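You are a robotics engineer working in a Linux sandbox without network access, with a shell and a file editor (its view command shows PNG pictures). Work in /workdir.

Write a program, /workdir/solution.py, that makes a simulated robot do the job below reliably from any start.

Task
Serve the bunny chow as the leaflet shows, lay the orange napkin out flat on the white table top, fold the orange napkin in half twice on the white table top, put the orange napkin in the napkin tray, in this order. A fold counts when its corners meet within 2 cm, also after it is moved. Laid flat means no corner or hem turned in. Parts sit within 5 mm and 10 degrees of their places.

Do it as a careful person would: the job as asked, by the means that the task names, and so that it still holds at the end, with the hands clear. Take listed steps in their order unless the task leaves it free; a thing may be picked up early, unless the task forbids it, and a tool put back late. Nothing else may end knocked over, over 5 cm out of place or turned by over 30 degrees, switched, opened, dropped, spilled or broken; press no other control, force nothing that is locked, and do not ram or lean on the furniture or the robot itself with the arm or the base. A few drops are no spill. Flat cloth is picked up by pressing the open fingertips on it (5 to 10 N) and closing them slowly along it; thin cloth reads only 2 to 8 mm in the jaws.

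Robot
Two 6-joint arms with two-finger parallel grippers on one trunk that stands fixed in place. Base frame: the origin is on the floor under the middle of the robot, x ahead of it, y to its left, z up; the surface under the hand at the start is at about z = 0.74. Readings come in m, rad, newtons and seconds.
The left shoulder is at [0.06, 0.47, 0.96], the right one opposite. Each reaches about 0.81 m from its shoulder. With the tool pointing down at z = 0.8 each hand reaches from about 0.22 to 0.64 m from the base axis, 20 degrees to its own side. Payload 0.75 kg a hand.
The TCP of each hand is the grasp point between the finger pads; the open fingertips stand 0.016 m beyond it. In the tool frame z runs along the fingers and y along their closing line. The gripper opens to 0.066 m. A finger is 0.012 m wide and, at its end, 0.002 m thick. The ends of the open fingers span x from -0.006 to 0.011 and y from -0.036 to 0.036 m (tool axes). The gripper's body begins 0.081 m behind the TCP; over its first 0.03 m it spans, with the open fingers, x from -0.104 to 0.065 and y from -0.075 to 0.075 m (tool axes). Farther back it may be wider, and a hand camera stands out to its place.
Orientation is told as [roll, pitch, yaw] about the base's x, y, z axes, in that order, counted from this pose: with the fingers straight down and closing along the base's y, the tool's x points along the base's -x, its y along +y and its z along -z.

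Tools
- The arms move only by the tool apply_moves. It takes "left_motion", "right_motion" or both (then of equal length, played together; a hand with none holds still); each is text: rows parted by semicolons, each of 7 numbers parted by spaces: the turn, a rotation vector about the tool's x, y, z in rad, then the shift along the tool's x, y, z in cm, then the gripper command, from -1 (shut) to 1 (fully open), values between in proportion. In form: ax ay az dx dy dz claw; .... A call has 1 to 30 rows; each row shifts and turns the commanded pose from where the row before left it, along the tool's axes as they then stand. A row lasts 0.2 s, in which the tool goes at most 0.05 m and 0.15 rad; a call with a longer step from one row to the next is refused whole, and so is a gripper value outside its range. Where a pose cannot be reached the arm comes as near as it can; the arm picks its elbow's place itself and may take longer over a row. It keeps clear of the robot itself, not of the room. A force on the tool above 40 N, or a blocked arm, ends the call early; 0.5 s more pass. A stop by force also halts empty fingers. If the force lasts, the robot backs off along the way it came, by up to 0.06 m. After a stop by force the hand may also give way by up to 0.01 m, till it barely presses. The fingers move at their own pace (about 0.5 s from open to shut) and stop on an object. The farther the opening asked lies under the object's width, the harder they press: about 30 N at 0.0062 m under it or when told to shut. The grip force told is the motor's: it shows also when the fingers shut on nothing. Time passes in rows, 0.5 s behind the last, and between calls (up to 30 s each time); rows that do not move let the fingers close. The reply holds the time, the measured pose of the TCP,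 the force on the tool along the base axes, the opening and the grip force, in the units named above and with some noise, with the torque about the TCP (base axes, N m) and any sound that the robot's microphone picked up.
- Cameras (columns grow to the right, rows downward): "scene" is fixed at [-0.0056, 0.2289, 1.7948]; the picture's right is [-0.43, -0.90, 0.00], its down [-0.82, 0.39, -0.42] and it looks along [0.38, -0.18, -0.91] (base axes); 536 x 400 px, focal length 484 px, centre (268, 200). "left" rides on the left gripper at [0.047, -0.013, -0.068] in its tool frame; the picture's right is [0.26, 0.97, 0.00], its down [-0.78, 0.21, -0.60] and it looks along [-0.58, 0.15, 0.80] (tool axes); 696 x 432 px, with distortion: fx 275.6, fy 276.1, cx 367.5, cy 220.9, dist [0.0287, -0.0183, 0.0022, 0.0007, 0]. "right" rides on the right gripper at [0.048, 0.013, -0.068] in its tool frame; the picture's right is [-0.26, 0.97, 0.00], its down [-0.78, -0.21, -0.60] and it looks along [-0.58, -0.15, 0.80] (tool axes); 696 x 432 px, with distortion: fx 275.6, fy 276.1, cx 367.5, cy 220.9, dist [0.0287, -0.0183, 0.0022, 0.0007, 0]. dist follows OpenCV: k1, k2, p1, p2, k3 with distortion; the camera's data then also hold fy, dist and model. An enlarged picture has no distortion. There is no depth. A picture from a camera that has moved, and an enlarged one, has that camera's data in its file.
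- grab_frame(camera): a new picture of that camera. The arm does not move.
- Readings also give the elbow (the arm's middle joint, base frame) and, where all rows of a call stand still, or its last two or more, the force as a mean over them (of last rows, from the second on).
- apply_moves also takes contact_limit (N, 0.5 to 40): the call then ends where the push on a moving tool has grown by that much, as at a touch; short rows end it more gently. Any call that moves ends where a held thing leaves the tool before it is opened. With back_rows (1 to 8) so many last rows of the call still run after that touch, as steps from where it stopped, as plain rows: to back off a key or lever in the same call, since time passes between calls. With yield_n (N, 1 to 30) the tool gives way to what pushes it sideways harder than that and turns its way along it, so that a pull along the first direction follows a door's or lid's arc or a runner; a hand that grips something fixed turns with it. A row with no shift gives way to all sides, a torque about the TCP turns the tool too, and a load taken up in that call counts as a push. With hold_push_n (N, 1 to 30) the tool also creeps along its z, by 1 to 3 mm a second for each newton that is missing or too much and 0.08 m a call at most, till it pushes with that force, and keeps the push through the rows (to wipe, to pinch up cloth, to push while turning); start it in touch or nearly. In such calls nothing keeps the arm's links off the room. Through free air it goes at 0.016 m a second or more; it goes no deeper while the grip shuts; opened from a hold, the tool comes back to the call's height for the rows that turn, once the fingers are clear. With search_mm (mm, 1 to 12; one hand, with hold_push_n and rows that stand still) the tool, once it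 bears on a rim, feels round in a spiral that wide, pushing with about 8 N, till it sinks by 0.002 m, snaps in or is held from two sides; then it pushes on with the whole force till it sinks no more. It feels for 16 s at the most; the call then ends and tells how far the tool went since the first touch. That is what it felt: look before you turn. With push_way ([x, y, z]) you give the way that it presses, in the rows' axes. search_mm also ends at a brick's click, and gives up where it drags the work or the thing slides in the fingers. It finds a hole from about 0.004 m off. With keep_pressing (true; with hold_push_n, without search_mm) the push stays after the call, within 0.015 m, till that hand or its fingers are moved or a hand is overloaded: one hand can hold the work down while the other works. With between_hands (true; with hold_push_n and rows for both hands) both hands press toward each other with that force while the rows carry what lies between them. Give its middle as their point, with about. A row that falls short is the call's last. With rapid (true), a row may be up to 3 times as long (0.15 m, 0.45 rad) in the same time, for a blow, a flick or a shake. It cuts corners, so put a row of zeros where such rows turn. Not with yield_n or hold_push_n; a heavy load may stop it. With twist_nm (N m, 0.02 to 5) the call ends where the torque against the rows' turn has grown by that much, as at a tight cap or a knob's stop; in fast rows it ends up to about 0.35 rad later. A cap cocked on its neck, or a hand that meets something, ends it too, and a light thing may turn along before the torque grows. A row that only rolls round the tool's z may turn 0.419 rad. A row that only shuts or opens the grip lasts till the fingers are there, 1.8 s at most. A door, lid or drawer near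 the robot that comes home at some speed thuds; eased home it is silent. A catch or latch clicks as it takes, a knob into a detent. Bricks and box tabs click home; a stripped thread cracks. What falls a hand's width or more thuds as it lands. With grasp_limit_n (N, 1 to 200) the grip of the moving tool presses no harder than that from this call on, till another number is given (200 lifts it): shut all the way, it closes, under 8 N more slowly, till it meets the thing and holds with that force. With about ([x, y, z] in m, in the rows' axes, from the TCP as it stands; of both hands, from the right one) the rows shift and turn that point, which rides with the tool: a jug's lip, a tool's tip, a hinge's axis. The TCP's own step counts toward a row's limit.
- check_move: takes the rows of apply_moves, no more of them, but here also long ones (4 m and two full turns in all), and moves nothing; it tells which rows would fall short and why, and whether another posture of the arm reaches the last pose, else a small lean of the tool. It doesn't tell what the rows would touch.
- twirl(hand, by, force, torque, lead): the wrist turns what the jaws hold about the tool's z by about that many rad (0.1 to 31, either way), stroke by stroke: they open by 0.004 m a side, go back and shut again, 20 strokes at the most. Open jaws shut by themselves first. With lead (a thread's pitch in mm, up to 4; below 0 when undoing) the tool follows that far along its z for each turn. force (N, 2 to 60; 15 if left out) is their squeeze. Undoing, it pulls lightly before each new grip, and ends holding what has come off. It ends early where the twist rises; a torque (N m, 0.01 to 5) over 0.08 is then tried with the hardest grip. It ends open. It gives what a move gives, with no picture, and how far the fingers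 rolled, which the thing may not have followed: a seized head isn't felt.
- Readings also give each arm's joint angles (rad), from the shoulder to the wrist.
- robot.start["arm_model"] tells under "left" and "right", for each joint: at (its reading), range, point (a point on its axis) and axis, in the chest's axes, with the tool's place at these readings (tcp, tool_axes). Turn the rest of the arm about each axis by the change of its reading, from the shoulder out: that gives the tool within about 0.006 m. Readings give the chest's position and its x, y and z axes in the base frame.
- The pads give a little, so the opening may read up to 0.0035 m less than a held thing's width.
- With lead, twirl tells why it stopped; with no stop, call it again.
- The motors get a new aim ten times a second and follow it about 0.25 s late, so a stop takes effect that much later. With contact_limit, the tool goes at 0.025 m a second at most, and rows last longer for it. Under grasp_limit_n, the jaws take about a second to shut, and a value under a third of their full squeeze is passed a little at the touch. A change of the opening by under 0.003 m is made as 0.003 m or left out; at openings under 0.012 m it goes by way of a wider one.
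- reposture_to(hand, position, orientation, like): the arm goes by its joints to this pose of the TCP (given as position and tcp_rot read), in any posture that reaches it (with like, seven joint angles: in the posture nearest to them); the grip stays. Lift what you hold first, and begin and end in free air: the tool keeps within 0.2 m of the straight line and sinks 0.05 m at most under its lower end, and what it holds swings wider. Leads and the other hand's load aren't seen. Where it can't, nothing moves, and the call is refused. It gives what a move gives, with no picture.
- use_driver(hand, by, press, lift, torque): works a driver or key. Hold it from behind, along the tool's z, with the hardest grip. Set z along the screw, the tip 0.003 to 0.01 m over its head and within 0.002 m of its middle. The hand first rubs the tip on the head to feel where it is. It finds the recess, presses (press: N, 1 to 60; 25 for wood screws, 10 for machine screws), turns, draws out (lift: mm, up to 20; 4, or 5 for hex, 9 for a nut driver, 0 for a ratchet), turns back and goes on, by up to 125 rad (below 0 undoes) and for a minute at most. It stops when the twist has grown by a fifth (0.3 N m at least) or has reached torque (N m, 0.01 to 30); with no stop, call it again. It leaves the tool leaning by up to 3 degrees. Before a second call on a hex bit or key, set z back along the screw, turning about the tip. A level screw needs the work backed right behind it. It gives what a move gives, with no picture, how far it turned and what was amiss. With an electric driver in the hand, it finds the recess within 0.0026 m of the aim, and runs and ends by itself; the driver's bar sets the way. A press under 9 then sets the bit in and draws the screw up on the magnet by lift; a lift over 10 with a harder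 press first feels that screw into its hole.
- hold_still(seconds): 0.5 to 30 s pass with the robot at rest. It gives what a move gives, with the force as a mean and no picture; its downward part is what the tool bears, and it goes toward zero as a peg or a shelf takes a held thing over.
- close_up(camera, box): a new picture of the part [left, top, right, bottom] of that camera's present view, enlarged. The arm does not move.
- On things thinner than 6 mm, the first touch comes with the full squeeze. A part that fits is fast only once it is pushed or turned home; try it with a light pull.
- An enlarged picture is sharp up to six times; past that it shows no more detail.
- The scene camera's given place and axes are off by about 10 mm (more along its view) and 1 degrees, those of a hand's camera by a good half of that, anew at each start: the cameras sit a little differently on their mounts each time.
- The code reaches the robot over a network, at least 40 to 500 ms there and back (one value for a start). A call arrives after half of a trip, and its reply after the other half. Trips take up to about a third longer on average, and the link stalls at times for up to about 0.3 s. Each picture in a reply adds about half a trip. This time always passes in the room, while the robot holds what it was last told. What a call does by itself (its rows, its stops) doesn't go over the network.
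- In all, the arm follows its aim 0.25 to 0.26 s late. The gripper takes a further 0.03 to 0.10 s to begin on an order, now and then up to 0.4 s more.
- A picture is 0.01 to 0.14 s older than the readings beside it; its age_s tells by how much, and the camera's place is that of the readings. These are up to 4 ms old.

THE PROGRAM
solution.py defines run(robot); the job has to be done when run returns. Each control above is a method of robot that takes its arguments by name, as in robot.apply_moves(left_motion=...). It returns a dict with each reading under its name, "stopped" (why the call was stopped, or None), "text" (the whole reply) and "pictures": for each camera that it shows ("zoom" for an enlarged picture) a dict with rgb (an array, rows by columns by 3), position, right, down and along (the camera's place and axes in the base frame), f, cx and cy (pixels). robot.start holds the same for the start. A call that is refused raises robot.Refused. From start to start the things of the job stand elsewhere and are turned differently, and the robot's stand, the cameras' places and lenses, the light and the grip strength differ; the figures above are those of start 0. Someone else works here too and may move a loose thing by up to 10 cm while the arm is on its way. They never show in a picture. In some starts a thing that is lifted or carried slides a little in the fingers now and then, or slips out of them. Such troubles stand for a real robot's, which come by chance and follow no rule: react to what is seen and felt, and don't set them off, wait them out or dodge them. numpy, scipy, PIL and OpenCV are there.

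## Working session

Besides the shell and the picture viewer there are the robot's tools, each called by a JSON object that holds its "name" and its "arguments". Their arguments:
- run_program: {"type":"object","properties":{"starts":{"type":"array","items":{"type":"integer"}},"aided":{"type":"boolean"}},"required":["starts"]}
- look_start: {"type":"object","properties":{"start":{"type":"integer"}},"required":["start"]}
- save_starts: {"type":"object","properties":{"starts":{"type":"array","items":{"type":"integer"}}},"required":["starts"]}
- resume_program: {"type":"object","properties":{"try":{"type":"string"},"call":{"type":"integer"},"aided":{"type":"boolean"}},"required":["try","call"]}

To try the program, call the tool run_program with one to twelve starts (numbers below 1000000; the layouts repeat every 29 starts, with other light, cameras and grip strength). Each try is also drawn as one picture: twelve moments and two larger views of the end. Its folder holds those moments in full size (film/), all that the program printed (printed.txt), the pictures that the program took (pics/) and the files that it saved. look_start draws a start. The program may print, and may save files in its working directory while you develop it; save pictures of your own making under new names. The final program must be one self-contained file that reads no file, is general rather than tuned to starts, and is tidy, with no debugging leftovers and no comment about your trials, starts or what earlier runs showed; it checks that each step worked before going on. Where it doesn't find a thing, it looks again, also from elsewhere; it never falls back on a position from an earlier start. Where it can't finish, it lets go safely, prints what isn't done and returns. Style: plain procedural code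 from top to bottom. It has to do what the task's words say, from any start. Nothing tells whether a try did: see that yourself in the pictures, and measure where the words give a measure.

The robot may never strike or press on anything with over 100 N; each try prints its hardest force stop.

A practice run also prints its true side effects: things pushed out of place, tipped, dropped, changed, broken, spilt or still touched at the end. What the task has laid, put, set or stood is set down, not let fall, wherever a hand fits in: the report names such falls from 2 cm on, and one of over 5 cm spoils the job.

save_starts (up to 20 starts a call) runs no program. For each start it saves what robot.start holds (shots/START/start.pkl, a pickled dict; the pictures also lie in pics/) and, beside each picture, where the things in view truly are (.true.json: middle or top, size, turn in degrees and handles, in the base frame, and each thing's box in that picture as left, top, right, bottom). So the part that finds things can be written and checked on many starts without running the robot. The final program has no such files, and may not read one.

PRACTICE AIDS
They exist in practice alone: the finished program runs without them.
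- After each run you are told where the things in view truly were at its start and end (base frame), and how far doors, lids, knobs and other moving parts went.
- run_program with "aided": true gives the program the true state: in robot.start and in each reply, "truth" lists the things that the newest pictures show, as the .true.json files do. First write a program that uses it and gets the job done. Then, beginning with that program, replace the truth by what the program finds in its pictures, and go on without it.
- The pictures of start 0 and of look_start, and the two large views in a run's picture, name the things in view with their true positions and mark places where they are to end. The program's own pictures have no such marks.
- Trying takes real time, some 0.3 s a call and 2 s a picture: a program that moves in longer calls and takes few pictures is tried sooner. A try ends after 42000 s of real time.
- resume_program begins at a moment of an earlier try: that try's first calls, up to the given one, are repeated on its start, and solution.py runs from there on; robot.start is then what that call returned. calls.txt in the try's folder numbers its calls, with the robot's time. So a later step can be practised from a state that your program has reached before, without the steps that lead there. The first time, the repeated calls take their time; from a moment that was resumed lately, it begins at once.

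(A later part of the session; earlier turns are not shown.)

```bash
cd /workdir && cat src/p7*.py src/p6*.py
```

```text
# ---------------------------------------------------------------- seeing the napkin

def cloth_map(views, middle, radius, step):
    """A grid of points on the table, and how much each looks like the napkin; NaN where it is not seen."""
    points = at_height(grid(middle - radius, middle + radius, step), TABLE + 0.002)
    like = from_above(views, [likeness(view, "cloth") for view in views], points)
    for name in ("board", "tray"):
        like[distance_to(name, points)[0] < 0.004] = 0.0
    return points[..., :2], like


def find_corners(views, middle, radius, step=0.002):
    """Square corners of the cloth that lie flat on the table, as rows of [x, y, the way inward, score]."""
    half = int(0.04 / step)
    points, like = cloth_map(views, middle, radius + half * step, step)
    like, points = np.nan_to_num(like, nan=0.5), points[half:-half, half:-half]
    offsets, angles, scores = grid((-half * step,) * 2, ((half + 0.5) * step,) * 2, step), np.arange(0, 2 * np.pi, 0.08), []
    for angle in angles:
        u, v = offsets @ way(angle - np.pi / 4), offsets @ way(angle + np.pi / 4)
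        zones = [(like, (np.minimum(u, v) > 0.001) & (np.maximum(u, v) < 0.009))]
        for across, along in ((u, v), (v, u)):
            zones += [(image, (np.abs(across - side) < 0.002) & (np.abs(along - 0.018) < 0.018)) for image, side in ((like, 0.003), (1 - like, -0.003))]
        scores.append(np.prod([cv2.matchTemplate(image, (zone / zone.sum()).astype(np.float32), cv2.TM_CCORR) for image, zone in zones], 0))
    best, inward = np.max(scores, 0), angles[np.argmax(scores, 0)]
    peaks = (best == ndimage.maximum_filter(best, half)) & (best > 0.3)
    return np.c_[points[peaks], inward[peaks], best[peaks]][np.argsort(-best[peaks])]


def see_napkin():
    """Look down on the napkin until all of its outline has been seen.  Gives the pictures, or None."""
    for shift in (None, 0.03, -0.04):
        if shift or JOB["cloth"] is None:
            for hand in HANDS:
                travel(hand, overview_poses(hand, (shift or 0.0) * SIDE[hand])[0])
            JOB["cloth"] = find_cloth(overview(HANDS, shift or 0.0), (0.15, -0.4), (0.8, 0.7))
        if JOB["cloth"] is None:
            continue
        middle = (JOB["cloth"].min(0) + JOB["cloth"].max(0)) / 2
        views, targets = [], [middle + [0.06, -0.03], middle + [-0.06, 0.0]]
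        while targets and len(views) < 5:
            views.append(look_at("left", targets.pop(), 0.35))
            JOB["cloth"] = find_cloth(views, middle - 0.3, middle + 0.3, 0.002)
            if JOB["cloth"] is not None and not targets:
                around = JOB["cloth"] + 0.012 * unit(JOB["cloth"] - JOB["cloth"].mean(0))
                hidden = np.isnan(from_above(views, [likeness(view, "table") for view in views], at_height(around[None], TABLE))[0])
                targets = [around[hidden][hidden.sum() // 2]] if hidden.sum() > 2 else []
        if JOB["cloth"] is not None:
            return views
    return None


DIAGONAL = 0.416


def cloth_box():
    """The middle and the turn of the smallest rectangle around the napkin."""
    middle, _, degrees = cv2.minAreaRect((JOB["cloth"] * 1000).astype(np.float32))
    return np.r_[np.array(middle) / 1000, wrap(np.radians(degrees), np.pi / 2)]


def cloth_share():
    """The share of its full area that the napkin covers."""
    return cv2.contourArea((JOB["cloth"] * 1000).astype(np.float32)) / (1000 * NAPKIN) ** 2


def spread_corners(views):
    """The corners of the spread napkin: far left, near left, near right, far right.
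    For one that is turned in, the middle of the fold stands in with a score of 0."""
    box = cloth_box()
    found, corners = find_corners(views, box[:2], 0.24), []
    for outward in box[2] + np.pi / 4 + np.arange(4) * np.pi / 2:
        out, aside = own_frame(np.r_[box[:2], outward], JOB["cloth"]).T
        tip = JOB["cloth"][out.argmax()]
        near = found[(length(found[:, :2] - tip) < 0.016) & (np.abs(wrap(found[:, 2] - outward - np.pi)) < 0.5)]
        corners.append(near[0] if len(near) else np.r_[JOB["cloth"][(out - 0.25 * np.abs(aside)).argmax()], outward + np.pi, 0.0])
    return np.array(corners)


def side_lengths(corners):
    return np.sort(length(corners[:, :2] - np.roll(corners[:, :2], 1, 0)))


def blunt_corners():
    """Where the napkin's outline juts out, as rows like those of find_corners: a corner may be turned in there."""
    hull = cv2.approxPolyDP(cv2.convexHull((JOB["cloth"] * 1000).astype(np.float32)), 11, True)[:, 0] / 1000
    inward = unit(np.roll(hull, 1, 0) - hull) + unit(np.roll(hull, -1, 0) - hull)
    return np.c_[hull, heading(inward), 0.1 * length(inward)][length(inward) > 0.7]


def heap_corners(views):
    """The true corners that show on the crumpled napkin, and the blunt ones between them."""
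    found = find_corners(views, JOB["cloth"].mean(0), 0.24)[:8]
    return np.vstack([found, *(corner for corner in blunt_corners() if (length(found[:, :2] - corner[:2]) > 0.03).all())])


def choose_corners(views, lifts, facing):
    """The corners to lift the napkin by, for each hand, and whether they end its far (1) or near (-1) hem; the hem that was
    held last is shunned.  The more lifts were in vain, the more is left to chance, and now and then one hand shakes the napkin out."""
    spread = cloth_share() > 0.6
    found = spread_corners(views) if spread else heap_corners(views)
    farness = -0.6 * facing * min(lifts, 3) + 0.2 if spread else 5 / (1 + lifts ** 2)
    merit = found[:, 3] + farness * found[:, 0] + JOB["dice"].normal(0, 0.05 * min(lifts, 5), len(found))
    print('   found', found.round(2).tolist())  #D
    pairs = [(merit[i] + merit[j] + 6 * min(length(a - b), 0.24) + a[1] - b[1], i, j) for i, a in enumerate(found[:, :2])
             for j, b in enumerate(found[:, :2]) if 0.13 < length(a - b) < NAPKIN + 0.02 and a[1] - b[1] > 0.3 * length(a - b)]
    if not pairs or (lifts + 1) % (6 if spread else 4) == 0:
        corner = found[merit.argmax()]
        return {"left" if corner[1] > JOB["spot"][1] - 0.05 else "right": corner}, 1
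    left, right = found[list(max(pairs)[1:])]
    aside = own_frame(np.r_[left[:2], heading(right[:2] - left[:2])], JOB["cloth"].mean(0))[1]
    return {"left": left, "right": right}, 1 if aside < 0 else -1


# ---------------------------------------------------------------- handling the napkin

MOST_LIFTS = 16
PINCH = 0.036
INSET = (0.03, 0.005)
LEAN = -0.45
# The way of a hand that lets the napkin hang and draws it down: how far ahead of the napkin's place it is, and its height.
HANGING = np.array([(-0.11, 0.31), (-0.163, 0.29), (-0.078, 0.188), (0.022, 0.104), (0.128, 0.05), (0.122, 0.02)])


def cloth_pose(hand, point, height, yaw, opening=0.0, lean=0.0):
    """The pose nearest to this lean that reaches this point with this yaw, and its cost.  For a pinch, the fingertips are level."""
    angles = combinations(np.arange(-0.9, 0.91, 0.075) if opening < PINCH / 2 else [0.0], np.arange(-0.9, 0.91, 0.075), [yaw])
    poses = unwound(hand, np.c_[np.tile(at_height(point, TABLE + height), (len(angles), 1)), angles])
    cost = awkwardness(hand, poses, np.full(len(poses), opening), ["heap"]) + (angles[:, :2] - [0, lean]) ** 2 @ [4 + 800 * opening, 4]
    return poses[cost.argmin()], cost.min()


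def holds(hands):
    return all(gap(hand) > 0.001 for hand in hands)


def close_along(openings):
    """Close the fingers slowly to these openings while the hands creep, which keeps them closing evenly against the cloth."""
    rows = int(max(gap(hand) - opening for hand, opening in openings.items()) / 0.006) + 1
    return play({hand: [np.r_[raised(ARM[hand]["goal"], 0.0001 * step), gap(hand) + (opening - gap(hand)) * step / rows]
                        for step in range(1, rows + 1)] for hand, opening in openings.items()})


def gather(poses, openings, rests):
    """Press the open fingertips on the cloth and close them along it to the openings that are to remain: a ridge rises between them."""
    for hand in poses:
        ARM[hand]["opening"] = openings[hand]
    glide({hand: raised(pose, 0.04) for hand, pose in poses.items()}, pace=0.015, grasp_limit_n=200)
    lower(poses, [0.022, 0.01, 0.003])
    for _ in range(3):
        press(poses, 7.0, 0.012)
        print('   touch', *[(str(((where(h) - poses[h]) * 1e3).round()[:3].astype(int)) + ' %.0fN %.0f' % (push_felt(h), gap(h) * 1e3)) for h in poses], end='')  #D
        if close_along(rests) or all(gap(hand) < rest + 0.004 for hand, rest in rests.items()):
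            break
    print(' loose', [round(gap(h) * 1e3) for h in poses], end='')  #D


def shut(hands):
    """Shut the fingers on the ridge between them.  True if all hands hold it."""
    if max(map(gap, hands)) > 0.017:
        close_along(dict.fromkeys(hands, 0.013))
    for _ in range(3):
        play({hand: [np.r_[raised(ARM[hand]["goal"], 0.0001), 0.0]] for hand in hands})
        if all(JOB["reply"][hand + "_grasp_force"] > 15 or gap(hand) < 0.004 for hand in hands):
            break
    print(' gap', [(gap(h), round(JOB['reply'][h + '_grasp_force'])) for h in hands], _, [round((where(h)[2] - TABLE) * 1e3) for h in hands])  #D
    return holds(hands)


def lift_off(hands, height=0.07):
    glide({hand: raised(where(hand), height) for hand in hands}, pace=0.015)
    for hand in hands:
        renew_aim(hand)


def smooth_down(poses, shift=(0.0, 0.0)):
    """Set the pinched cloth down, and stroke the pinch flat with the fingers, which open as the hands go on by this shift."""
    lower(poses, [0.014, 0.003])
    press(poses, 4.0, 0.012)
    steps = np.linspace(0.3, 1, 8)[:, None]
    play({hand: np.r_[ARM[hand]["goal"], 0.0] + steps * np.r_[shift, 0, 0, 0, 0, PINCH + 0.01] for hand in poses})
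    lift_off(poses)


def hover(poses):
    """Bring the open hands over these poses; a hand that has none goes out of the way."""
    for hand in HANDS:
        if hand not in poses:
            park(hand)
    for hand in sorted(poses, key=lambda hand: abs(ARM[hand]["goal"][1])):
        travel(hand, raised(backed(poses[hand], 0.06), 0.02), OPENING, skip=["heap"])


def closer_corner(hand, corner):
    """A corner as this hand's own camera shows it; the corner as given if only cloth is seen there, else None."""
    view = look(hand)
    found = find_corners([view], corner[:2], 0.02)
    if len(found) and found[0, 3] > 0.45 and abs(wrap(found[0, 2] - corner[2])) < 0.5:
        print('   corner', hand, (found[0] - corner).round(3))  #D
        return found[0]
    like = np.nan_to_num(cloth_map([view], corner[:2] + 0.03 * way(corner[2]), 0.01, 0.002)[1], nan=1.0).mean()
    print('   no corner', hand, like, found[:1])  #D
    return corner if like > 0.5 else None


def corner_pose(hand, corner, facing):
    """The pose and cost of a pinch at this corner whose ridge runs about along the hem to the other hand."""
    hem, side = corner[2] + np.array([1, -1]) * facing * SIDE[hand] * np.pi / 4
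    plans = []
    for twist in np.arange(-0.6, 0.61, 0.15):
        inset = np.array(INSET) + PINCH / 2 * np.abs([np.sin(twist), np.cos(twist)])
        pose, cost = cloth_pose(hand, corner[:2] + inset @ way(np.array([hem, side])), 0.0, hem + twist, PINCH, LEAN)
        plans.append((pose, cost + 4 * abs(twist)))
    return min(plans, key=lambda plan: plan[1])


def slide(route, opening=0.0):
    """Press the fingertips on the cloth at the first of these poses and slide it along the table through the others."""
    hover(route[0])
    glide({hand: raised(pose, 0.04) for hand, pose in route[0].items()}, pace=0.015, opening=opening)
    lower(route[0], [0.022, 0.012, 0.004])
    for poses in route[1:]:
        press(poses, 4.0, 0.012)
        glide({hand: raised(pose, 0.003) for hand, pose in poses.items()}, pace=0.01, fine=True)
    lift_off(route[0])


def stroke(start, shift):
    """Draw this point of the cloth along the table, with the hand that reaches it best."""
    plans = []
    for hand in HANDS:
        yaw = bearing(hand, start + shift / 2)
        (first, first_cost), (last, last_cost) = (cloth_pose(hand, point, 0.0, yaw) for point in (start, start + shift))
        plans.append((first_cost + last_cost, hand, first, last))
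    cost, hand, first, last = min(plans, key=lambda plan: plan[0])
    print('   stroke', hand, round(cost, 1), first[:2], shift)  #D
    if cost < 100:
        slide([{hand: first}, {hand: last}])


def outward_stroke(hand, corner, inward, pull):
    """The first and last pose of a fingertip that draws this corner outward, from as near to it as the hand reaches."""
    plans = []
    for inset, twist in combinations([0.016, 0.04, 0.07, 0.1], [-0.8, 0.0, 0.8]):
        last, cost = cloth_pose(hand, corner + (inset - pull) * inward, 0.0, bearing(hand, corner) + twist)
        first = last + np.r_[pull * inward, 0, 0, 0, 0]
        plans.append((cost + strain(hand, first) + 150 * inset, first, last))
    print('   pull', hand, round(min(p[0] for p in plans), 1), round(pull, 3))  #D
    return min(plans, key=lambda plan: plan[0])[1:]


def tighten(corners, diagonal, rather):
    """Draw the ridges out of the napkin: two fingertips pull the ends of its slacker diagonal apart; of two alike, rather this one."""
    slacks = diagonal - length(corners[:2, :2] - corners[2:, :2])
    first = (slacks + 0.012 * (corners[:2, 3] * corners[2:, 3] == 0) + 0.008 * (np.arange(2) == rather)).argmax()
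    ends, pull = corners[[first, first + 2]], np.clip(slacks[first] / 2 + 0.004, 0.008, 0.028)
    across = ends[1, :2] - ends[0, :2]
    strokes = {hand: outward_stroke(hand, end[:2], SIDE[hand] * unit(across), pull) for hand, end in zip(HANDS, ends)}
    slide([{hand: strokes[hand][step] for hand in HANDS} for step in (0, 1)])


def work_place(yaw):
    """Where the napkin is to lie for both hands to reach it, turned so."""
    return np.r_[JOB["spot"][0], min(JOB["spot"][1], 0.0) if yaw else JOB["spot"][1], yaw]


def is_astray(yaw):
    """True if the napkin lies too far from its place, or too much askew."""
    off = cloth_box() - work_place(yaw)
    return length(off[:2]) > 0.05 or abs(wrap(off[2], np.pi / 2)) > 0.25


def shift_napkin(yaw, new_yaw):
    """Slide the napkin to its place and turn it from about one yaw to another, with a fingertip of each hand."""
    places = np.linspace(cloth_box() + [0.0, 0.0, yaw], work_place(new_yaw), 7 if new_yaw != yaw else 4)
    slide([{hand: cloth_pose(hand, laid([0.0, SIDE[hand] * 0.12], place), 0.0, place[2] + np.pi / 2)[0] for hand in HANDS} for place in places])
    JOB["cloth"] = places[-1, :2] + circle(0.1)


def poses_over_spot(hands, ahead, aside, height, opening=0.0):
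    """These hands, leaning outward, so far ahead of the middle of the napkin's place and each so far to its own side."""
    return {hand: cloth_pose(hand, JOB["spot"] + [ahead, SIDE[hand] * aside], height, -SIDE[hand] * np.pi / 2, opening, LEAN)[0] for hand in hands}


def hands_span():
    return length(where("left")[:2] - where("right")[:2])


def hang_taut(ahead, height):
    """Lift the napkin and part the hands until the hem between them holds them back.  Gives the span at which it is just taut."""
    start = min(0.22, hands_span())
    glide(poses_over_spot(HANDS, ahead, start / 2, height), pace=0.02)
    for span in np.arange(start + 0.008, 0.33, 0.008):
        if not holds(HANDS):
            break
        creep(poses_over_spot(HANDS, ahead, span / 2, height))
        if span - hands_span() > 0.0035:
            break
    return hands_span() - 0.004


def hang_and_lay(hands, facing):
    """Let the napkin hang free from the corners in hand and draw it down onto its place:
    by two corners along a side, by one along the diagonal."""
    span = hang_taut(HANGING[0][0] * facing, HANGING[0][1]) if len(hands) == 2 else None
    print('   span', span, [gap(h) for h in HANDS]); nap()  #D
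    hands = [hand for hand in hands if holds([hand])]
    for hand in HANDS:
        if hand not in hands:
            park(hand)
    if not hands:
        JOB["cloth"] = None
        return
    ahead, height = HANGING.T
    steps = np.c_[ahead * facing, np.full(len(ahead), span / 2), height] if len(hands) == 2 else np.c_[ahead, ahead, 1.3 * height]
    route = [poses_over_spot(hands, *step) for step in steps]
    glide({hand: [poses[hand] for poses in route[:-1]] for hand in hands}, pace=0.02)
    glide(route[-1], pace=0.01)
    nap()  #D
    smooth_down(poses_over_spot(hands, *steps[-1, :2], 0.0, PINCH / 3), (0.023 * np.sign(steps[-1, 0]), 0.0))
    JOB["cloth"] = JOB["spot"] + circle(0.1)


def take_corners(corners, facing):
    """Pinch these corners, each with its hand, and lift them a little.  True if all are still held."""
    hover({hand: corner_pose(hand, corner, facing)[0] for hand, corner in corners.items()})
    seen = {hand: closer_corner(hand, corner) for hand, corner in corners.items()}
    if any(corner is None for corner in seen.values()):
        return False
    poses = {hand: corner_pose(hand, corner, facing)[0] for hand, corner in seen.items()}
    print('   take', poses)  #D
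    gather(poses, dict.fromkeys(poses, PINCH), dict.fromkeys(poses, 0.013))
    if shut(poses):
        glide({hand: raised(where(hand), 0.09) for hand in poses}, pace=0.015)
        print('   tested', [gap(h) for h in poses])  #D
        if holds(poses):
            return True
    smooth_down(poses)
    return False


def lay_flat():
    """Spread the napkin on its place.  Gives the pictures in which it is seen to lie flat there, or None."""
    pulls, lifts, facing = 0, 0, 1
    while lifts < MOST_LIFTS:
        views = see_napkin()
        if views is None:
            return None
        corners, share = spread_corners(views), cloth_share()
        slack = max(DIAGONAL - length(corners[:2, :2] - corners[2:, :2]).min(), 0.293 - side_lengths(corners)[0])
        nap('LAY share %.3f slack %.0f %s' % (share, slack * 1e3, corners[:, 3].round(2))); topmap('lay', views, cloth_box()[:2], marks=corners[:, :2])  #D
        if share > 0.75 and pulls < 5 and is_astray(0.0):
            pulls += 1
            shift_napkin(0.0, 0.0)
        elif corners[:, 3].min() > 0 and share > 0.935 - 0.007 * pulls and slack < 0.01 + 0.002 * pulls:
            return views
        elif share > 0.75 + 0.04 * min(pulls, 3) and pulls < 5:
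            pulls += 1
            tighten(corners, DIAGONAL, pulls % 2)
        else:
            (corners, facing), pulls, lifts = choose_corners(views, lifts, facing), 0, lifts + 1
            print('   pair', facing, {h: c.round(3) for h, c in corners.items()})  #D
            cost, hand = max((corner_pose(hand, corner, facing)[1], hand) for hand, corner in corners.items())
            if cost > 3:
                start = corners[hand][:2] + 0.02 * way(corners[hand][2])
                stroke(start, np.clip(JOB["spot"] + [0.05 * facing, SIDE[hand] * 0.12] - start, -0.08, 0.08))
            elif take_corners(corners, facing):
                hang_and_lay(list(corners), facing)
    return None


# ---------------------------------------------------------------- making room for the napkin

NAPKIN = 0.298


def napkin_spot():
    """The middle of the place where the napkin is to be spread: before the leaflet, beside the tray."""
    farthest = PLACE["leaflet"][0] if "leaflet" in PLACE else JOB["edge"] + 0.41
    x = min(max(JOB["edge"] + 0.185, 0.42), farthest - 0.185)
    return np.array([max(x, 0.365), min(0.03, outline("tray")[:, 1].min() - 0.19)])


def see_board():
    """Measure the board, looking farther around where it has been moved."""
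    hand = nearer_hand(PLACE["board"])
    for distance, reach in ((0.3, 0.04), (0.36, 0.14)):
        view = look_at(hand, PLACE["board"], distance)
        if measure(view, "board", 0.0) or measure(view, "board", reach):
            return True
    return False


def push_poses(hand, sign):
    """Leaning poses with both fingertips at the side of the board from which it is pushed to the left (1) or right (-1)."""
    yaw = PLACE["board"][2]
    push = sign * np.pi / 2 + wrap(yaw - sign * np.pi / 2, np.pi / 2)
    touch = PLACE["board"][:2] - SIZE["board"][int(abs(np.cos(push - yaw)) < 0.7)] * way(push)
    return unwound(hand, [[*touch, TABLE + 0.007, 0.0, -lean * np.cos(flip), push + flip]
                          for lean in np.arange(0.2, 1.05, 0.1) for flip in (0.0, np.pi)])


def slide_board(target):
    """Push the board, with what is on it, sideways to this point.  True once it is seen there."""
    for _ in range(8):
        if not see_board():
            return False
        ahead, aside = np.clip(target[:2] - PLACE["board"][:2], -0.06, 0.06)
        print('   slide', PLACE['board'], target)  #D
        if abs(aside) < 0.012:
            return True
        sign, plans = np.sign(aside), []
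        before = np.array([0, -0.014 * sign, 0, 0, 0, 0])
        after = np.array([np.clip(ahead, -0.2 * abs(aside), 0.2 * abs(aside)), aside, 0, 0, 0, 0])
        for hand in HANDS:
            poses = push_poses(hand, sign)
            cost = (awkwardness(hand, poses, np.full(len(poses), OPENING), ["board", "heap"]) + np.abs(poses[:, 4])
                    + strain(hand, poses + before) + strain(hand, poses + after))
            plans.append((cost.min(), hand, cost.argmin()))
        cost, hand, choice = min(plans)
        if cost > 100:
            return False
        planned = push_poses(hand, sign)[choice]
        print('   push', hand, planned, cost)  #D
        park(other(hand))
        travel(hand, raised(planned + before, 0.06), OPENING)
        measure(look(hand), "board", 0.14)
        pose = push_poses(hand, sign)[choice]
        if length(pose[:2] - planned[:2]) < 0.015:
            lower({hand: pose + before}, [0.03, 0.012, 0.0])
            creep({hand: pose + after}, pace=0.005)
            creep({hand: raised(pose + after + before, 0.008)})
            glide({hand: raised(pose + after + before, 0.07)}, pace=0.012, fine=True)
            renew_aim(hand)
            settle("board", PLACE["board"] + after[:3])
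    return False


def make_room():
    """Push the board to the right until the napkin has room beside it."""
    excess = outline("board")[:, 1].max() - (JOB["spot"][1] - 0.195)
    return excess < 0.012 or slide_board(PLACE["board"][:2] - [0, excess])
```

```bash
cd /workdir && cat src/p1*.py && cat dev_hooks.py && cat e71.py
```

```text
"""Serve the bunny chow, spread the napkin, fold it twice and put it in its tray.

Lengths are in metres, angles in radians.  A pose of a hand is
[x, y, z, roll, pitch, yaw], with x, y, z the point between its fingertips.
"""
import cv2
import numpy as np
from scipy import ndimage
from scipy.optimize import least_squares
from scipy.spatial.transform import Rotation

HANDS = ("left", "right")
SIDE = {"left": 1.0, "right": -1.0}
TABLE = 0.74
OPENING = 0.066
TIP = np.array([0.0035, 0.0, 0.016])
DOWN = np.diag([-1.0, 1.0, -1.0])
FLANGE = np.array([[0.0, 0.0, 1.0], [0.0, 1.0, 0.0], [-1.0, 0.0, 0.0]])
UPPER_ARM, ELBOW_BEND, FOREARM, WRIST = np.hypot(0.3, 0.06), np.arctan2(0.06, 0.3), 0.3, 0.2
JOINT_LOW = np.array([-2.9, -1.7, 0.2, -2.0, 0.22, -2.9])
JOINT_HIGH = np.array([2.9, 1.15, 2.95, 2.0, 2.1, 2.9])
# A first guess of how far each joint trails its command when it runs backward and forward.
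TRAIL = np.array([[-0.002, -0.015, -0.008, -0.002, -0.005, -0.002], [0.002, 0.0, 0.0, 0.002, 0.0, 0.002]])

JOB = {}     # the robot, its last reply and the steps that are done
ARM = {}     # for each hand: its calibration and what it was last told
PLACE = {}   # for each thing: [x, y, yaw], as last seen
LEVEL = {}   # for each thing that is not on the table top itself: the height of its underside


# ---------------------------------------------------------------- geometry

def turn(axis, angle):
    """Rotation matrices about the x (0), y (1) or z (2) axis."""
    angle = np.asarray(angle, float)
    i, j = (axis + 1) % 3, (axis + 2) % 3
    m = np.zeros(angle.shape + (3, 3))
    m[..., axis, axis] = 1.0
    m[..., i, i] = m[..., j, j] = np.cos(angle)
    m[..., j, i] = np.sin(angle)
    m[..., i, j] = -np.sin(angle)
    return m


def spin(vector):
    return Rotation.from_rotvec(vector).as_matrix()


def spin_of(matrix):
    return Rotation.from_matrix(matrix).as_rotvec()


def wrap(angle, period=2 * np.pi):
    return (angle + period / 2) % period - period / 2


def length(v):
    return np.linalg.norm(v, axis=-1)


def unit(v):
    return v / np.maximum(length(v), 1e-9)[..., None]


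def heading(v):
    return np.arctan2(v[..., 1], v[..., 0])


def way(angle):
    return np.stack([np.cos(angle), np.sin(angle)], -1)


def at_height(xy, z):
    xy = np.asarray(xy, float)[..., :2]
    return np.concatenate([xy, np.broadcast_to(z, xy.shape[:-1])[..., None]], -1)


def attitude(pose):
    """The tool's axes (as columns) at these poses."""
    return turn(2, pose[..., 5]) @ turn(1, pose[..., 4]) @ turn(0, pose[..., 3]) @ DOWN


def make_pose(hand, point, axes):
    """The pose with this point and these axes, its yaw on the turn the wrist can take."""
    pose = np.r_[point, Rotation.from_matrix(axes @ DOWN).as_euler("xyz")]
    outward = bearing(hand, point)
    pose[5] = outward + wrap(pose[5] - outward)
    return pose


def raised(pose, by):
    return pose + np.array([0, 0, by, 0, 0, 0])


def other(hand):
    return "right" if hand == "left" else "left"


# ---------------------------------------------------------------- arms

def bearing(hand, point):
    return heading(np.asarray(point)[..., :2] - ARM[hand]["shoulder"][:2])


def forward(hand, q):
    """TCP and tool axes for these joint angles."""
    waist = turn(2, q[..., 0])
    upper = waist @ turn(1, q[..., 1] + ELBOW_BEND)
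    fore = waist @ turn(1, q[..., 1] + q[..., 2] - np.pi / 2)
    axes = fore @ turn(0, q[..., 3]) @ turn(1, q[..., 4]) @ turn(0, q[..., 5]) @ FLANGE
    tcp = UPPER_ARM * upper[..., 2] + FOREARM * fore[..., 0] + WRIST * axes[..., 2]
    return ARM[hand]["shoulder"] + tcp, axes


def inverse(hand, tcp, axes, longest=UPPER_ARM + FOREARM - 1e-4):
    """Joint angles, elbow up; a pose beyond reach gives the arm stretched towards it."""
    w = tcp - WRIST * axes[..., 2] - ARM[hand]["shoulder"]
    span = np.minimum(length(w), longest)
    rise = np.arctan2(length(w[..., :2]), w[..., 2])
    upper = rise - np.arccos((UPPER_ARM ** 2 + span ** 2 - FOREARM ** 2) / (2 * UPPER_ARM * span))
    fore = np.arctan2(UPPER_ARM * np.cos(upper) - span * np.cos(rise),
                      span * np.sin(rise) - UPPER_ARM * np.sin(upper))
    m = np.swapaxes(turn(2, heading(w)) @ turn(1, fore), -1, -2) @ axes @ FLANGE.T
    return np.stack([heading(w), upper - ELBOW_BEND, fore - upper + ELBOW_BEND + np.pi / 2,
                     np.arctan2(m[..., 1, 0], -m[..., 2, 0]), np.arccos(np.clip(m[..., 0, 0], -1, 1)),
                     np.arctan2(m[..., 0, 1], m[..., 0, 2])], -1)


def joints_for(hand, pose):
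    """The joint readings at which the fingertips truly are at this pose."""
    fault, axes = ARM[hand]["fault"], attitude(pose)
    return inverse(hand, pose[..., :3] - axes @ TIP - fault[6:9], axes, 0.602) - fault[:6]


def true_tool(hand, q, fault):
    """True TCP and axes at these readings.  A fault holds the six joint offsets,
    the shift of the arm's foot, and the shift and turn of the hand's camera."""
    tcp, axes = forward(hand, q + fault[:6])
    return tcp + fault[6:9], axes


def reachable(hand, pose):
    q = joints_for(hand, pose)
    bend = q[..., 2] + ARM[hand]["fault"][2]
    return ((q > JOINT_LOW) & (q < JOINT_HIGH)).all(-1) & (bend > 0.46)


def read_tool(hand, reply):
    angles = np.r_[0.0, 0.0, 0.0, reply[hand + "_tcp_rot"]]
    return np.array(reply[hand + "_position"], float), attitude(angles)


def read_joints(hand):
    return inverse(hand, *read_tool(hand, JOB["reply"]))


def where(hand):
    """The pose at which the fingertips are now."""
    tcp, axes = true_tool(hand, read_joints(hand), ARM[hand]["fault"])
    return make_pose(hand, tcp + axes @ TIP, axes)


def gap(hand):
    return JOB["reply"][hand + "_finger_gap"]


def begin(robot):
    for state in (JOB, ARM, PLACE, LEVEL):
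        state.clear()
    JOB.update(robot=robot, reply=robot.start, done=[])
    for hand in HANDS:
        tcp, axes = read_tool(hand, robot.start)
        picture = robot.start["pictures"][hand]
        shoulder = np.add(robot.start["chest position"], robot.start["arm_model"][hand]["point"][1])
        ARM[hand] = dict(shoulder=shoulder, fault=np.zeros(15), lead=np.zeros(6), trail=TRAIL.copy(), aim=(tcp, axes),
                         opening=gap(hand), white=None, drifted=True,
                         mount=(axes.T @ (picture["position"] - tcp), axes.T @ camera_axes(picture)))
        ARM[hand]["goal"] = where(hand)


def learn_trail(hand, commands, before):
    """Note how far the joints that ran in this move trail their commands."""
    q = read_joints(hand)
    last_step = commands[-1] - commands[max(len(commands) - 4, 0)]
    for trail, sign in zip(ARM[hand]["trail"], (-1, 1)):
        ran = (sign * (q - before) > 0.008) & (sign * last_step > 0.003)
        trail += 0.35 * np.clip(commands[-1] - q - trail, -0.015, 0.015) * ran


def step_towards(aim, tcp, axes):
    """The next aim of a tool, no farther from the last than a row may go."""
    shift, twist = tcp - aim[0], spin_of(aim[1].T @ axes)
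    share = 1 / max(1.0, length(shift) / 0.049, length(twist) / 0.148)
    return aim[0] + share * shift, aim[1] @ spin(share * twist)


def play(paths, **options):
    """Run rows of [pose, opening] for one or both hands.  True if nothing stopped them."""
    count = max(len(path) for path in paths.values())
    for first in range(0, count, 30):
        motions, commands = {}, {}
        for hand, path in paths.items():
            arm = ARM[hand]
            part = np.asarray(path)[np.minimum(np.arange(first, min(first + 30, count)), len(path) - 1)]
            commands[hand] = np.vstack([inverse(hand, *arm["aim"]), joints_for(hand, part[:, :6]) + arm["lead"]])
            aims = [arm["aim"]]
            for tcp, axes in zip(*forward(hand, commands[hand][1:])):
                aims.append(step_towards(aims[-1], tcp, axes))
            rows = [np.r_[spin_of(a.T @ b), a.T @ (q - p) * 100, np.clip(2 * opening / OPENING - 1, -1, 1)]
                    for (p, a), (q, b), opening in zip(aims, aims[1:], part[:, 6])]
            motions[hand + "_motion"] = ";".join(" ".join("%.5f" % v for v in row) for row in rows)
            arm.update(aim=aims[-1], goal=part[-1, :6], opening=part[-1, 6])
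        before = {hand: read_joints(hand) for hand in paths}
        reply = JOB["reply"] = JOB["robot"].apply_moves(**motions, **options)
        for hand in paths:
            if reply["stopped"] or "hold_push_n" in options or any(key.startswith(hand + " hand") for key in reply):
                ARM[hand].update(aim=read_tool(hand, reply), goal=where(hand), lead=np.zeros(6), drifted=True)
            else:
                learn_trail(hand, commands[hand], before[hand])
        if reply["stopped"]:
            return False
    return True


def line(start, end, count, opening):
    """Rows from one pose to another that set off and arrive gently."""
    s = np.arange(1, count + 1) / count
    s = 0.5 * s + 0.25 * (1 - np.cos(np.pi * s))
    return np.c_[start + s[:, None] * (end - start), np.full(count, opening)]


def glide(routes, pace=0.03, opening=None, fine=False, **options):
    """Take the hands together through their lists of poses, by pace per row.
    A fine move keeps the lead that was learnt against the joints' friction."""
    routes = {hand: np.vstack([ARM[hand]["goal"], route]) for hand, route in routes.items()}
    paths = {hand: [] for hand in routes}
    for leg in range(max(len(route) for route in routes.values()) - 1):
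        ends = {hand: route[np.minimum([leg, leg + 1], len(route) - 1)] for hand, route in routes.items()}
        count = max(max(length(b[:3] - a[:3]) / pace, length(b[3:] - a[3:]) / min(0.1, 5 * pace))
                    for a, b in ends.values())
        for hand, (a, b) in ends.items():
            width = ARM[hand]["opening"] if opening is None else opening
            paths[hand].extend(line(a, b, int(count) + 1, width))
    if not fine:
        for hand in routes:
            ARM[hand]["lead"] = np.zeros(6)
    return play(paths, **options)


def creep(poses, pace=0.008):
    """A short, exact move: the command runs ahead of each joint by as much as that joint will trail it."""
    for hand, pose in poses.items():
        arm, q = ARM[hand], read_joints(hand)
        to_go, lag = joints_for(hand, pose) - q, inverse(hand, *arm["aim"]) - q
        back, forth = 0.7 * arm["trail"] + 0.3 * arm["trail"].mean(0)
        lead = np.where(to_go > 0.0015, np.maximum(lag, forth), np.where(to_go < -0.0015, np.minimum(lag, back), lag))
        arm["lead"] = np.clip(lead, -0.06, 0.06)
    return glide(poses, pace, fine=True)


def trim(hands, within, tries=3):
    """Correct these hands sideways, at the height they have got to."""
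    for _ in range(tries):
        misses = {hand: where(hand) - ARM[hand]["goal"] for hand in hands}
        astray = {hand: raised(ARM[hand]["goal"], miss[2]) for hand, miss in misses.items()
                  if length(miss[:2]) > within or length(wrap(miss[3:])) > 0.02}
        if not astray:
            return
        creep(astray)


def renew_aim(hand):
    """After a touch the commanded pose is known only roughly: set it anew, in free air."""
    arm = ARM[hand]
    if arm["drifted"]:
        tcp, axes = arm["aim"]
        try:
            JOB["reply"] = JOB["robot"].reposture_to(
                hand=hand, position=tcp.tolist(), like=JOB["reply"][hand + "_joint angles"],
                orientation=Rotation.from_matrix(axes @ DOWN).as_euler("xyz").tolist())
            arm["drifted"] = False
        except JOB["robot"].Refused:
            pass


def set_opening(hands, opening, rows=1, **options):
    """Move the fingers to this opening in so many rows, with the hands still."""
    steps = np.arange(1, rows + 1) / rows
    return play({hand: [np.r_[ARM[hand]["goal"], gap(hand) + s * (opening - gap(hand))] for s in steps]
                 for hand in hands}, **options)


def rest_pose(hand):
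    return np.array([0.3, 0.46 * SIDE[hand], 1.0, 0.0, 0.0, 0.0])


# ---- development hooks
import pickle as _pk, time as _time, copy as _copy, os as _os
np.set_printoptions(precision=4, suppress=True, linewidth=170)
_LOG = []
_DEV = dict(calls=0, n=0, truth={})
_mv = make_view
def make_view(hand, picture):
    v = _mv(hand, picture)
    _LOG.append(dict(hand=hand, picture=picture, reply={k: x for k, x in JOB['reply'].items() if k != 'pictures'}, arm=_copy.deepcopy(ARM), place=_copy.deepcopy(PLACE), level=dict(LEVEL), tag=JOB.get('tag'), truth=_copy.deepcopy(_DEV['truth']), call=_DEV['calls']))
    v['n'] = len(_LOG) - 1
    return v
class _Proxy:
    def __init__(s, r):
        s.r = r; s.start = r.start; s.Refused = r.Refused; s.note(r.start)
    def note(s, reply):
        for t in reply.get('truth', []): _DEV['truth'][t['name']] = t
    def __getattr__(s, k):
        f = getattr(s.r, k)
        def g(**a):
            r = f(**a); _DEV['calls'] += 1; s.note(r)
            if k == 'apply_moves' and (r['stopped'] or any(' hand' in q for q in r)): print('   [%d] stop:' % _DEV['calls'], (r['stopped'] or '')[11:70], [(q[:5], r[q][7:80]) for q in r if ' hand out' in q])
            return r
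        return g
_begin = begin
def begin(robot):
    _begin(_Proxy(robot))
def truth(name):
    for k, t in _DEV['truth'].items():
        if name in k and 'centre' in t: return t
def checkpoint(tag):
    print('checkpoint', tag, 'call', _DEV['calls'], 'time', JOB['reply']['time'])
    _pk.dump(dict(arm=ARM, place=PLACE, level=LEVEL, dev=_DEV, job={k: v for k, v in JOB.items() if k != 'robot'}), open('ck_%s.pkl' % tag, 'wb'))
def restore(robot, run, tag):
    d = _pk.load(open('/workdir/runs/%s/ck_%s.pkl' % (run, tag), 'rb'))
    ARM.update(d['arm']); [a.setdefault('trail', TRAIL.copy()) for a in ARM.values()]; PLACE.update(d['place']); LEVEL.update(d.get('level', {})); JOB.update(d['job']); _DEV.update(d['dev']); JOB['robot'] = _Proxy(robot)
def dump():
    _pk.dump(dict(log=_LOG, jl=_JL, arm=ARM, place=PLACE, start=JOB['robot'].start, job={k: v for k, v in JOB.items() if k not in ('robot', 'reply')}), open('log.pkl', 'wb'))
def st(tag='', hands=HANDS):
    r = JOB['reply']
    print(tag, 't', r['time'], *['%s %s F%s gap %.4f g%.0f' % (h[0], where(h).round(4), r[h + '_wrist_force'], gap(h), r[h + '_grasp_force']) for h in hands])
def snap(name, cam='scene', at=None, rad=0.3):
    r = JOB['robot']
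    if cam == 'scene' and at is not None:
        if 'scene' not in _DEV: _DEV['scene'] = {k: v for k, v in r.grab_frame(camera='scene')['pictures']['scene'].items() if k != 'rgb'}
        p = _DEV['scene']; l = (np.asarray(at) - p['position']) @ camera_axes(p); u, v = l[:2] / l[2] * p['f'] + [p['cx'], p['cy']]; s = rad * p['f'] / l[2]
        p = r.close_up(camera='scene', box=[int(max(0, u - s * 1.34)), int(max(0, v - s)), int(min(536, u + s * 1.34)), int(min(400, v + s))])['pictures']['zoom']
    elif cam == 'scene': p = r.grab_frame(camera=cam)['pictures'][cam]
    else: p = r.grab_frame(camera=cam)['pictures'][cam]; make_view(cam, p)
    _DEV['n'] += 1
    cv2.imwrite('x%02d_%s.png' % (_DEV['n'], name), p['rgb'][..., ::-1])
def nap(tag=''):
    n = truth('orange napkin'); C = np.array(n['own_corners'])
    print(tag, 'nap', n['own_corners'], n['lies_open'], n['top_z'], np.round([np.linalg.norm(C[a] - C[(a + 1) % 4]) for a in range(4)], 3), {k: v for k, v in n.items() if k not in ('own_corners', 'lies_open', 'top_z', 'box', 'name', 'corners', 'centre')}); return C
def topmap(name, views, c, rad=.22, marks=()):
    pts = at_height(grid(np.asarray(c[:2]) - rad, np.asarray(c[:2]) + rad, rad / 320), TABLE)
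    im = np.dstack([from_above(views, [np.where(v['free'], v['rgb'][..., k] / v['white'][k] * 200, np.nan).astype(np.float32) for v in views], pts) for k in (2, 1, 0)])
    im = np.ascontiguousarray(np.clip(np.nan_to_num(im), 0, 255).astype(np.uint8)[::-1, ::-1])
    px = lambda p: (int((c[1] + rad - p[1]) * 320 / rad), int((c[0] + rad - p[0]) * 320 / rad))
    for x in np.arange(0, .9, .1):
        for y in np.arange(-.7, .8, .1): cv2.drawMarker(im, px((x, y)), (255, 0, 0), 0, 7)
    cv2.putText(im, '%.2f %.2f' % tuple(c[:2]), (500, 630), 0, .6, (255, 0, 0), 2)
    t = truth('orange napkin')
    for i, p in enumerate(t['own_corners'] if t else []): cv2.circle(im, px(p), 3, (0, 255, 0), -1); cv2.putText(im, str(i), px(p), 0, .6, (0, 160, 0), 2)
    for p in marks: cv2.circle(im, px(p), 5, (255, 0, 255), 1)
    _DEV['n'] += 1; cv2.imwrite('x%02d_%s.png' % (_DEV['n'], name), im)
_NM={'loaf':'curry','plug':'plug','spoon':'spoon','chutney':'chutney','carrot':'carrot','raita':'raita'}
def seat_truth(n):
    b,t=truth('board'),truth(_NM[n]);B=np.r_[b['centre'][:2],np.radians(b['yaw'])]
    print('   TRUE',n,((own_frame(B,np.array(t['centre']))-SEATS[n][:2])*1e3).round(1),'yaw',round(np.degrees(wrap(np.radians(t['yaw'])-B[2],PERIOD.get(n,1e-9)))),'tilt',t['tilt'],t['foot_top_z'])
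_JL = []
_play0 = play
def play(paths, **o):
    q0 = {h: (inverse(h, *ARM[h]['aim']), read_joints(h)) for h in paths}
    cm = {h: joints_for(h, np.asarray(p)[:, :6]) + ARM[h]['lead'] for h, p in paths.items()}
    r = _play0(paths, **o)
    for h in paths: _JL.append(dict(hand=h, c0=q0[h][0], q0=q0[h][1], cmd=cm[h], q=read_joints(h), ok=r, o=o, call=_DEV['calls'], tag=JOB.get('tag'), F=JOB['reply'][h + '_wrist_force'], gap=gap(h)))
    return r
import builtins as _b
def say(*a): _b.print(*a); print(*a)
def print(*a, **k):
    with open('dev.txt', 'a') as f: _b.print(*a, **k, file=f)
def aim_truth(view, name, hold):
    t = truth(_NM[name]); tip, tool = view['tool']; mid = tip + tool @ (hold[0] + hold[1] @ [0, 0, SIZE[name][3] / 2])
    base = truth('curry') if name == 'plug' else truth('board'); est = PLACE['loaf' if name == 'plug' else 'board']
    if t and base: print('   EST-TRUE held', ((mid - t['centre']) * 1e3).round(1), 'base', ((est[:2] - base['centre'][:2]) * 1e3).round(1), 'yaw %.0f' % np.degrees(where(view['hand'])[5]))
def sidemap(view, points, ahead, hem):
    im = np.dstack([from_above([view], [np.where(view['free'], view['rgb'][..., k] / view['white'][k] * 200, np.nan).astype(np.float32)], points) for k in (2, 1, 0)])
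    im = cv2.resize(np.clip(np.nan_to_num(im), 0, 255).astype(np.uint8), None, fx=3, fy=3)
    for a in ahead: cv2.drawMarker(im, (int((hem + .025) * 3000), int((a + .095) * 3000)), (255, 0, 0), 0, 15, 2)
    _DEV['n'] += 1; cv2.imwrite('x%02d_side.png' % _DEV['n'], im[::-1])
TOLERANCES=(5,);MOST_LIFTS=6
_ld=lay_down
def lay_down(routes,forward):
    if len(routes)==1 or len(_DEV['stack'][2])<3: return _ld(routes,forward)
    first={h:r[0] for h,r in routes.items()}
    order=['LRB','RBL','BLR'][START()%3]
    for k,name in enumerate(order):
        R={h:np.vstack([first[h],r[1:]]) for h,r in routes.items()}
        for h in HANDS: R[h][1:,2]+=SIDE[h]*dict(L=-1,R=1,B=0)[name]*np.array([.008,.008,.008,.008,.007,.004,.001,0])
        print('PATH',name)
        if k==2: return _ld(R,forward)
        glide({h:r[:2] for h,r in R.items()},pace=.015);stack('   hang')
        glide({h:r[2:-3] for h,r in R.items()},pace=.015)
        glide({h:r[-3:] for h,r in R.items()},pace=.012)
        stack('   low %s %s'%([round((where(h)[2]-TABLE)*1e3) for h in R],[gap(h) for h in R]))
        glide({h:r[[-3,-5]] for h,r in R.items()},pace=.015)
        first={h:r[1] for h,r in R.items()}
_aas=aim_at_seat;_wig=wiggle
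def aim_at_seat(name,*a):
    r=_aas(name,*a);_DEV['off']=False
    if r and name=='spoon' and not _DEV.get('spoiled'):
        _DEV['spoiled']=_DEV['off']=True;r[0][:2]+=laid([(-.008,0),(.008,0),(0,.006),(0,-.006)][START()%4],np.r_[0,0,PLACE['board'][2]])
    return r
def wiggle(h):
    if not _DEV['off']: _wig(h)
```

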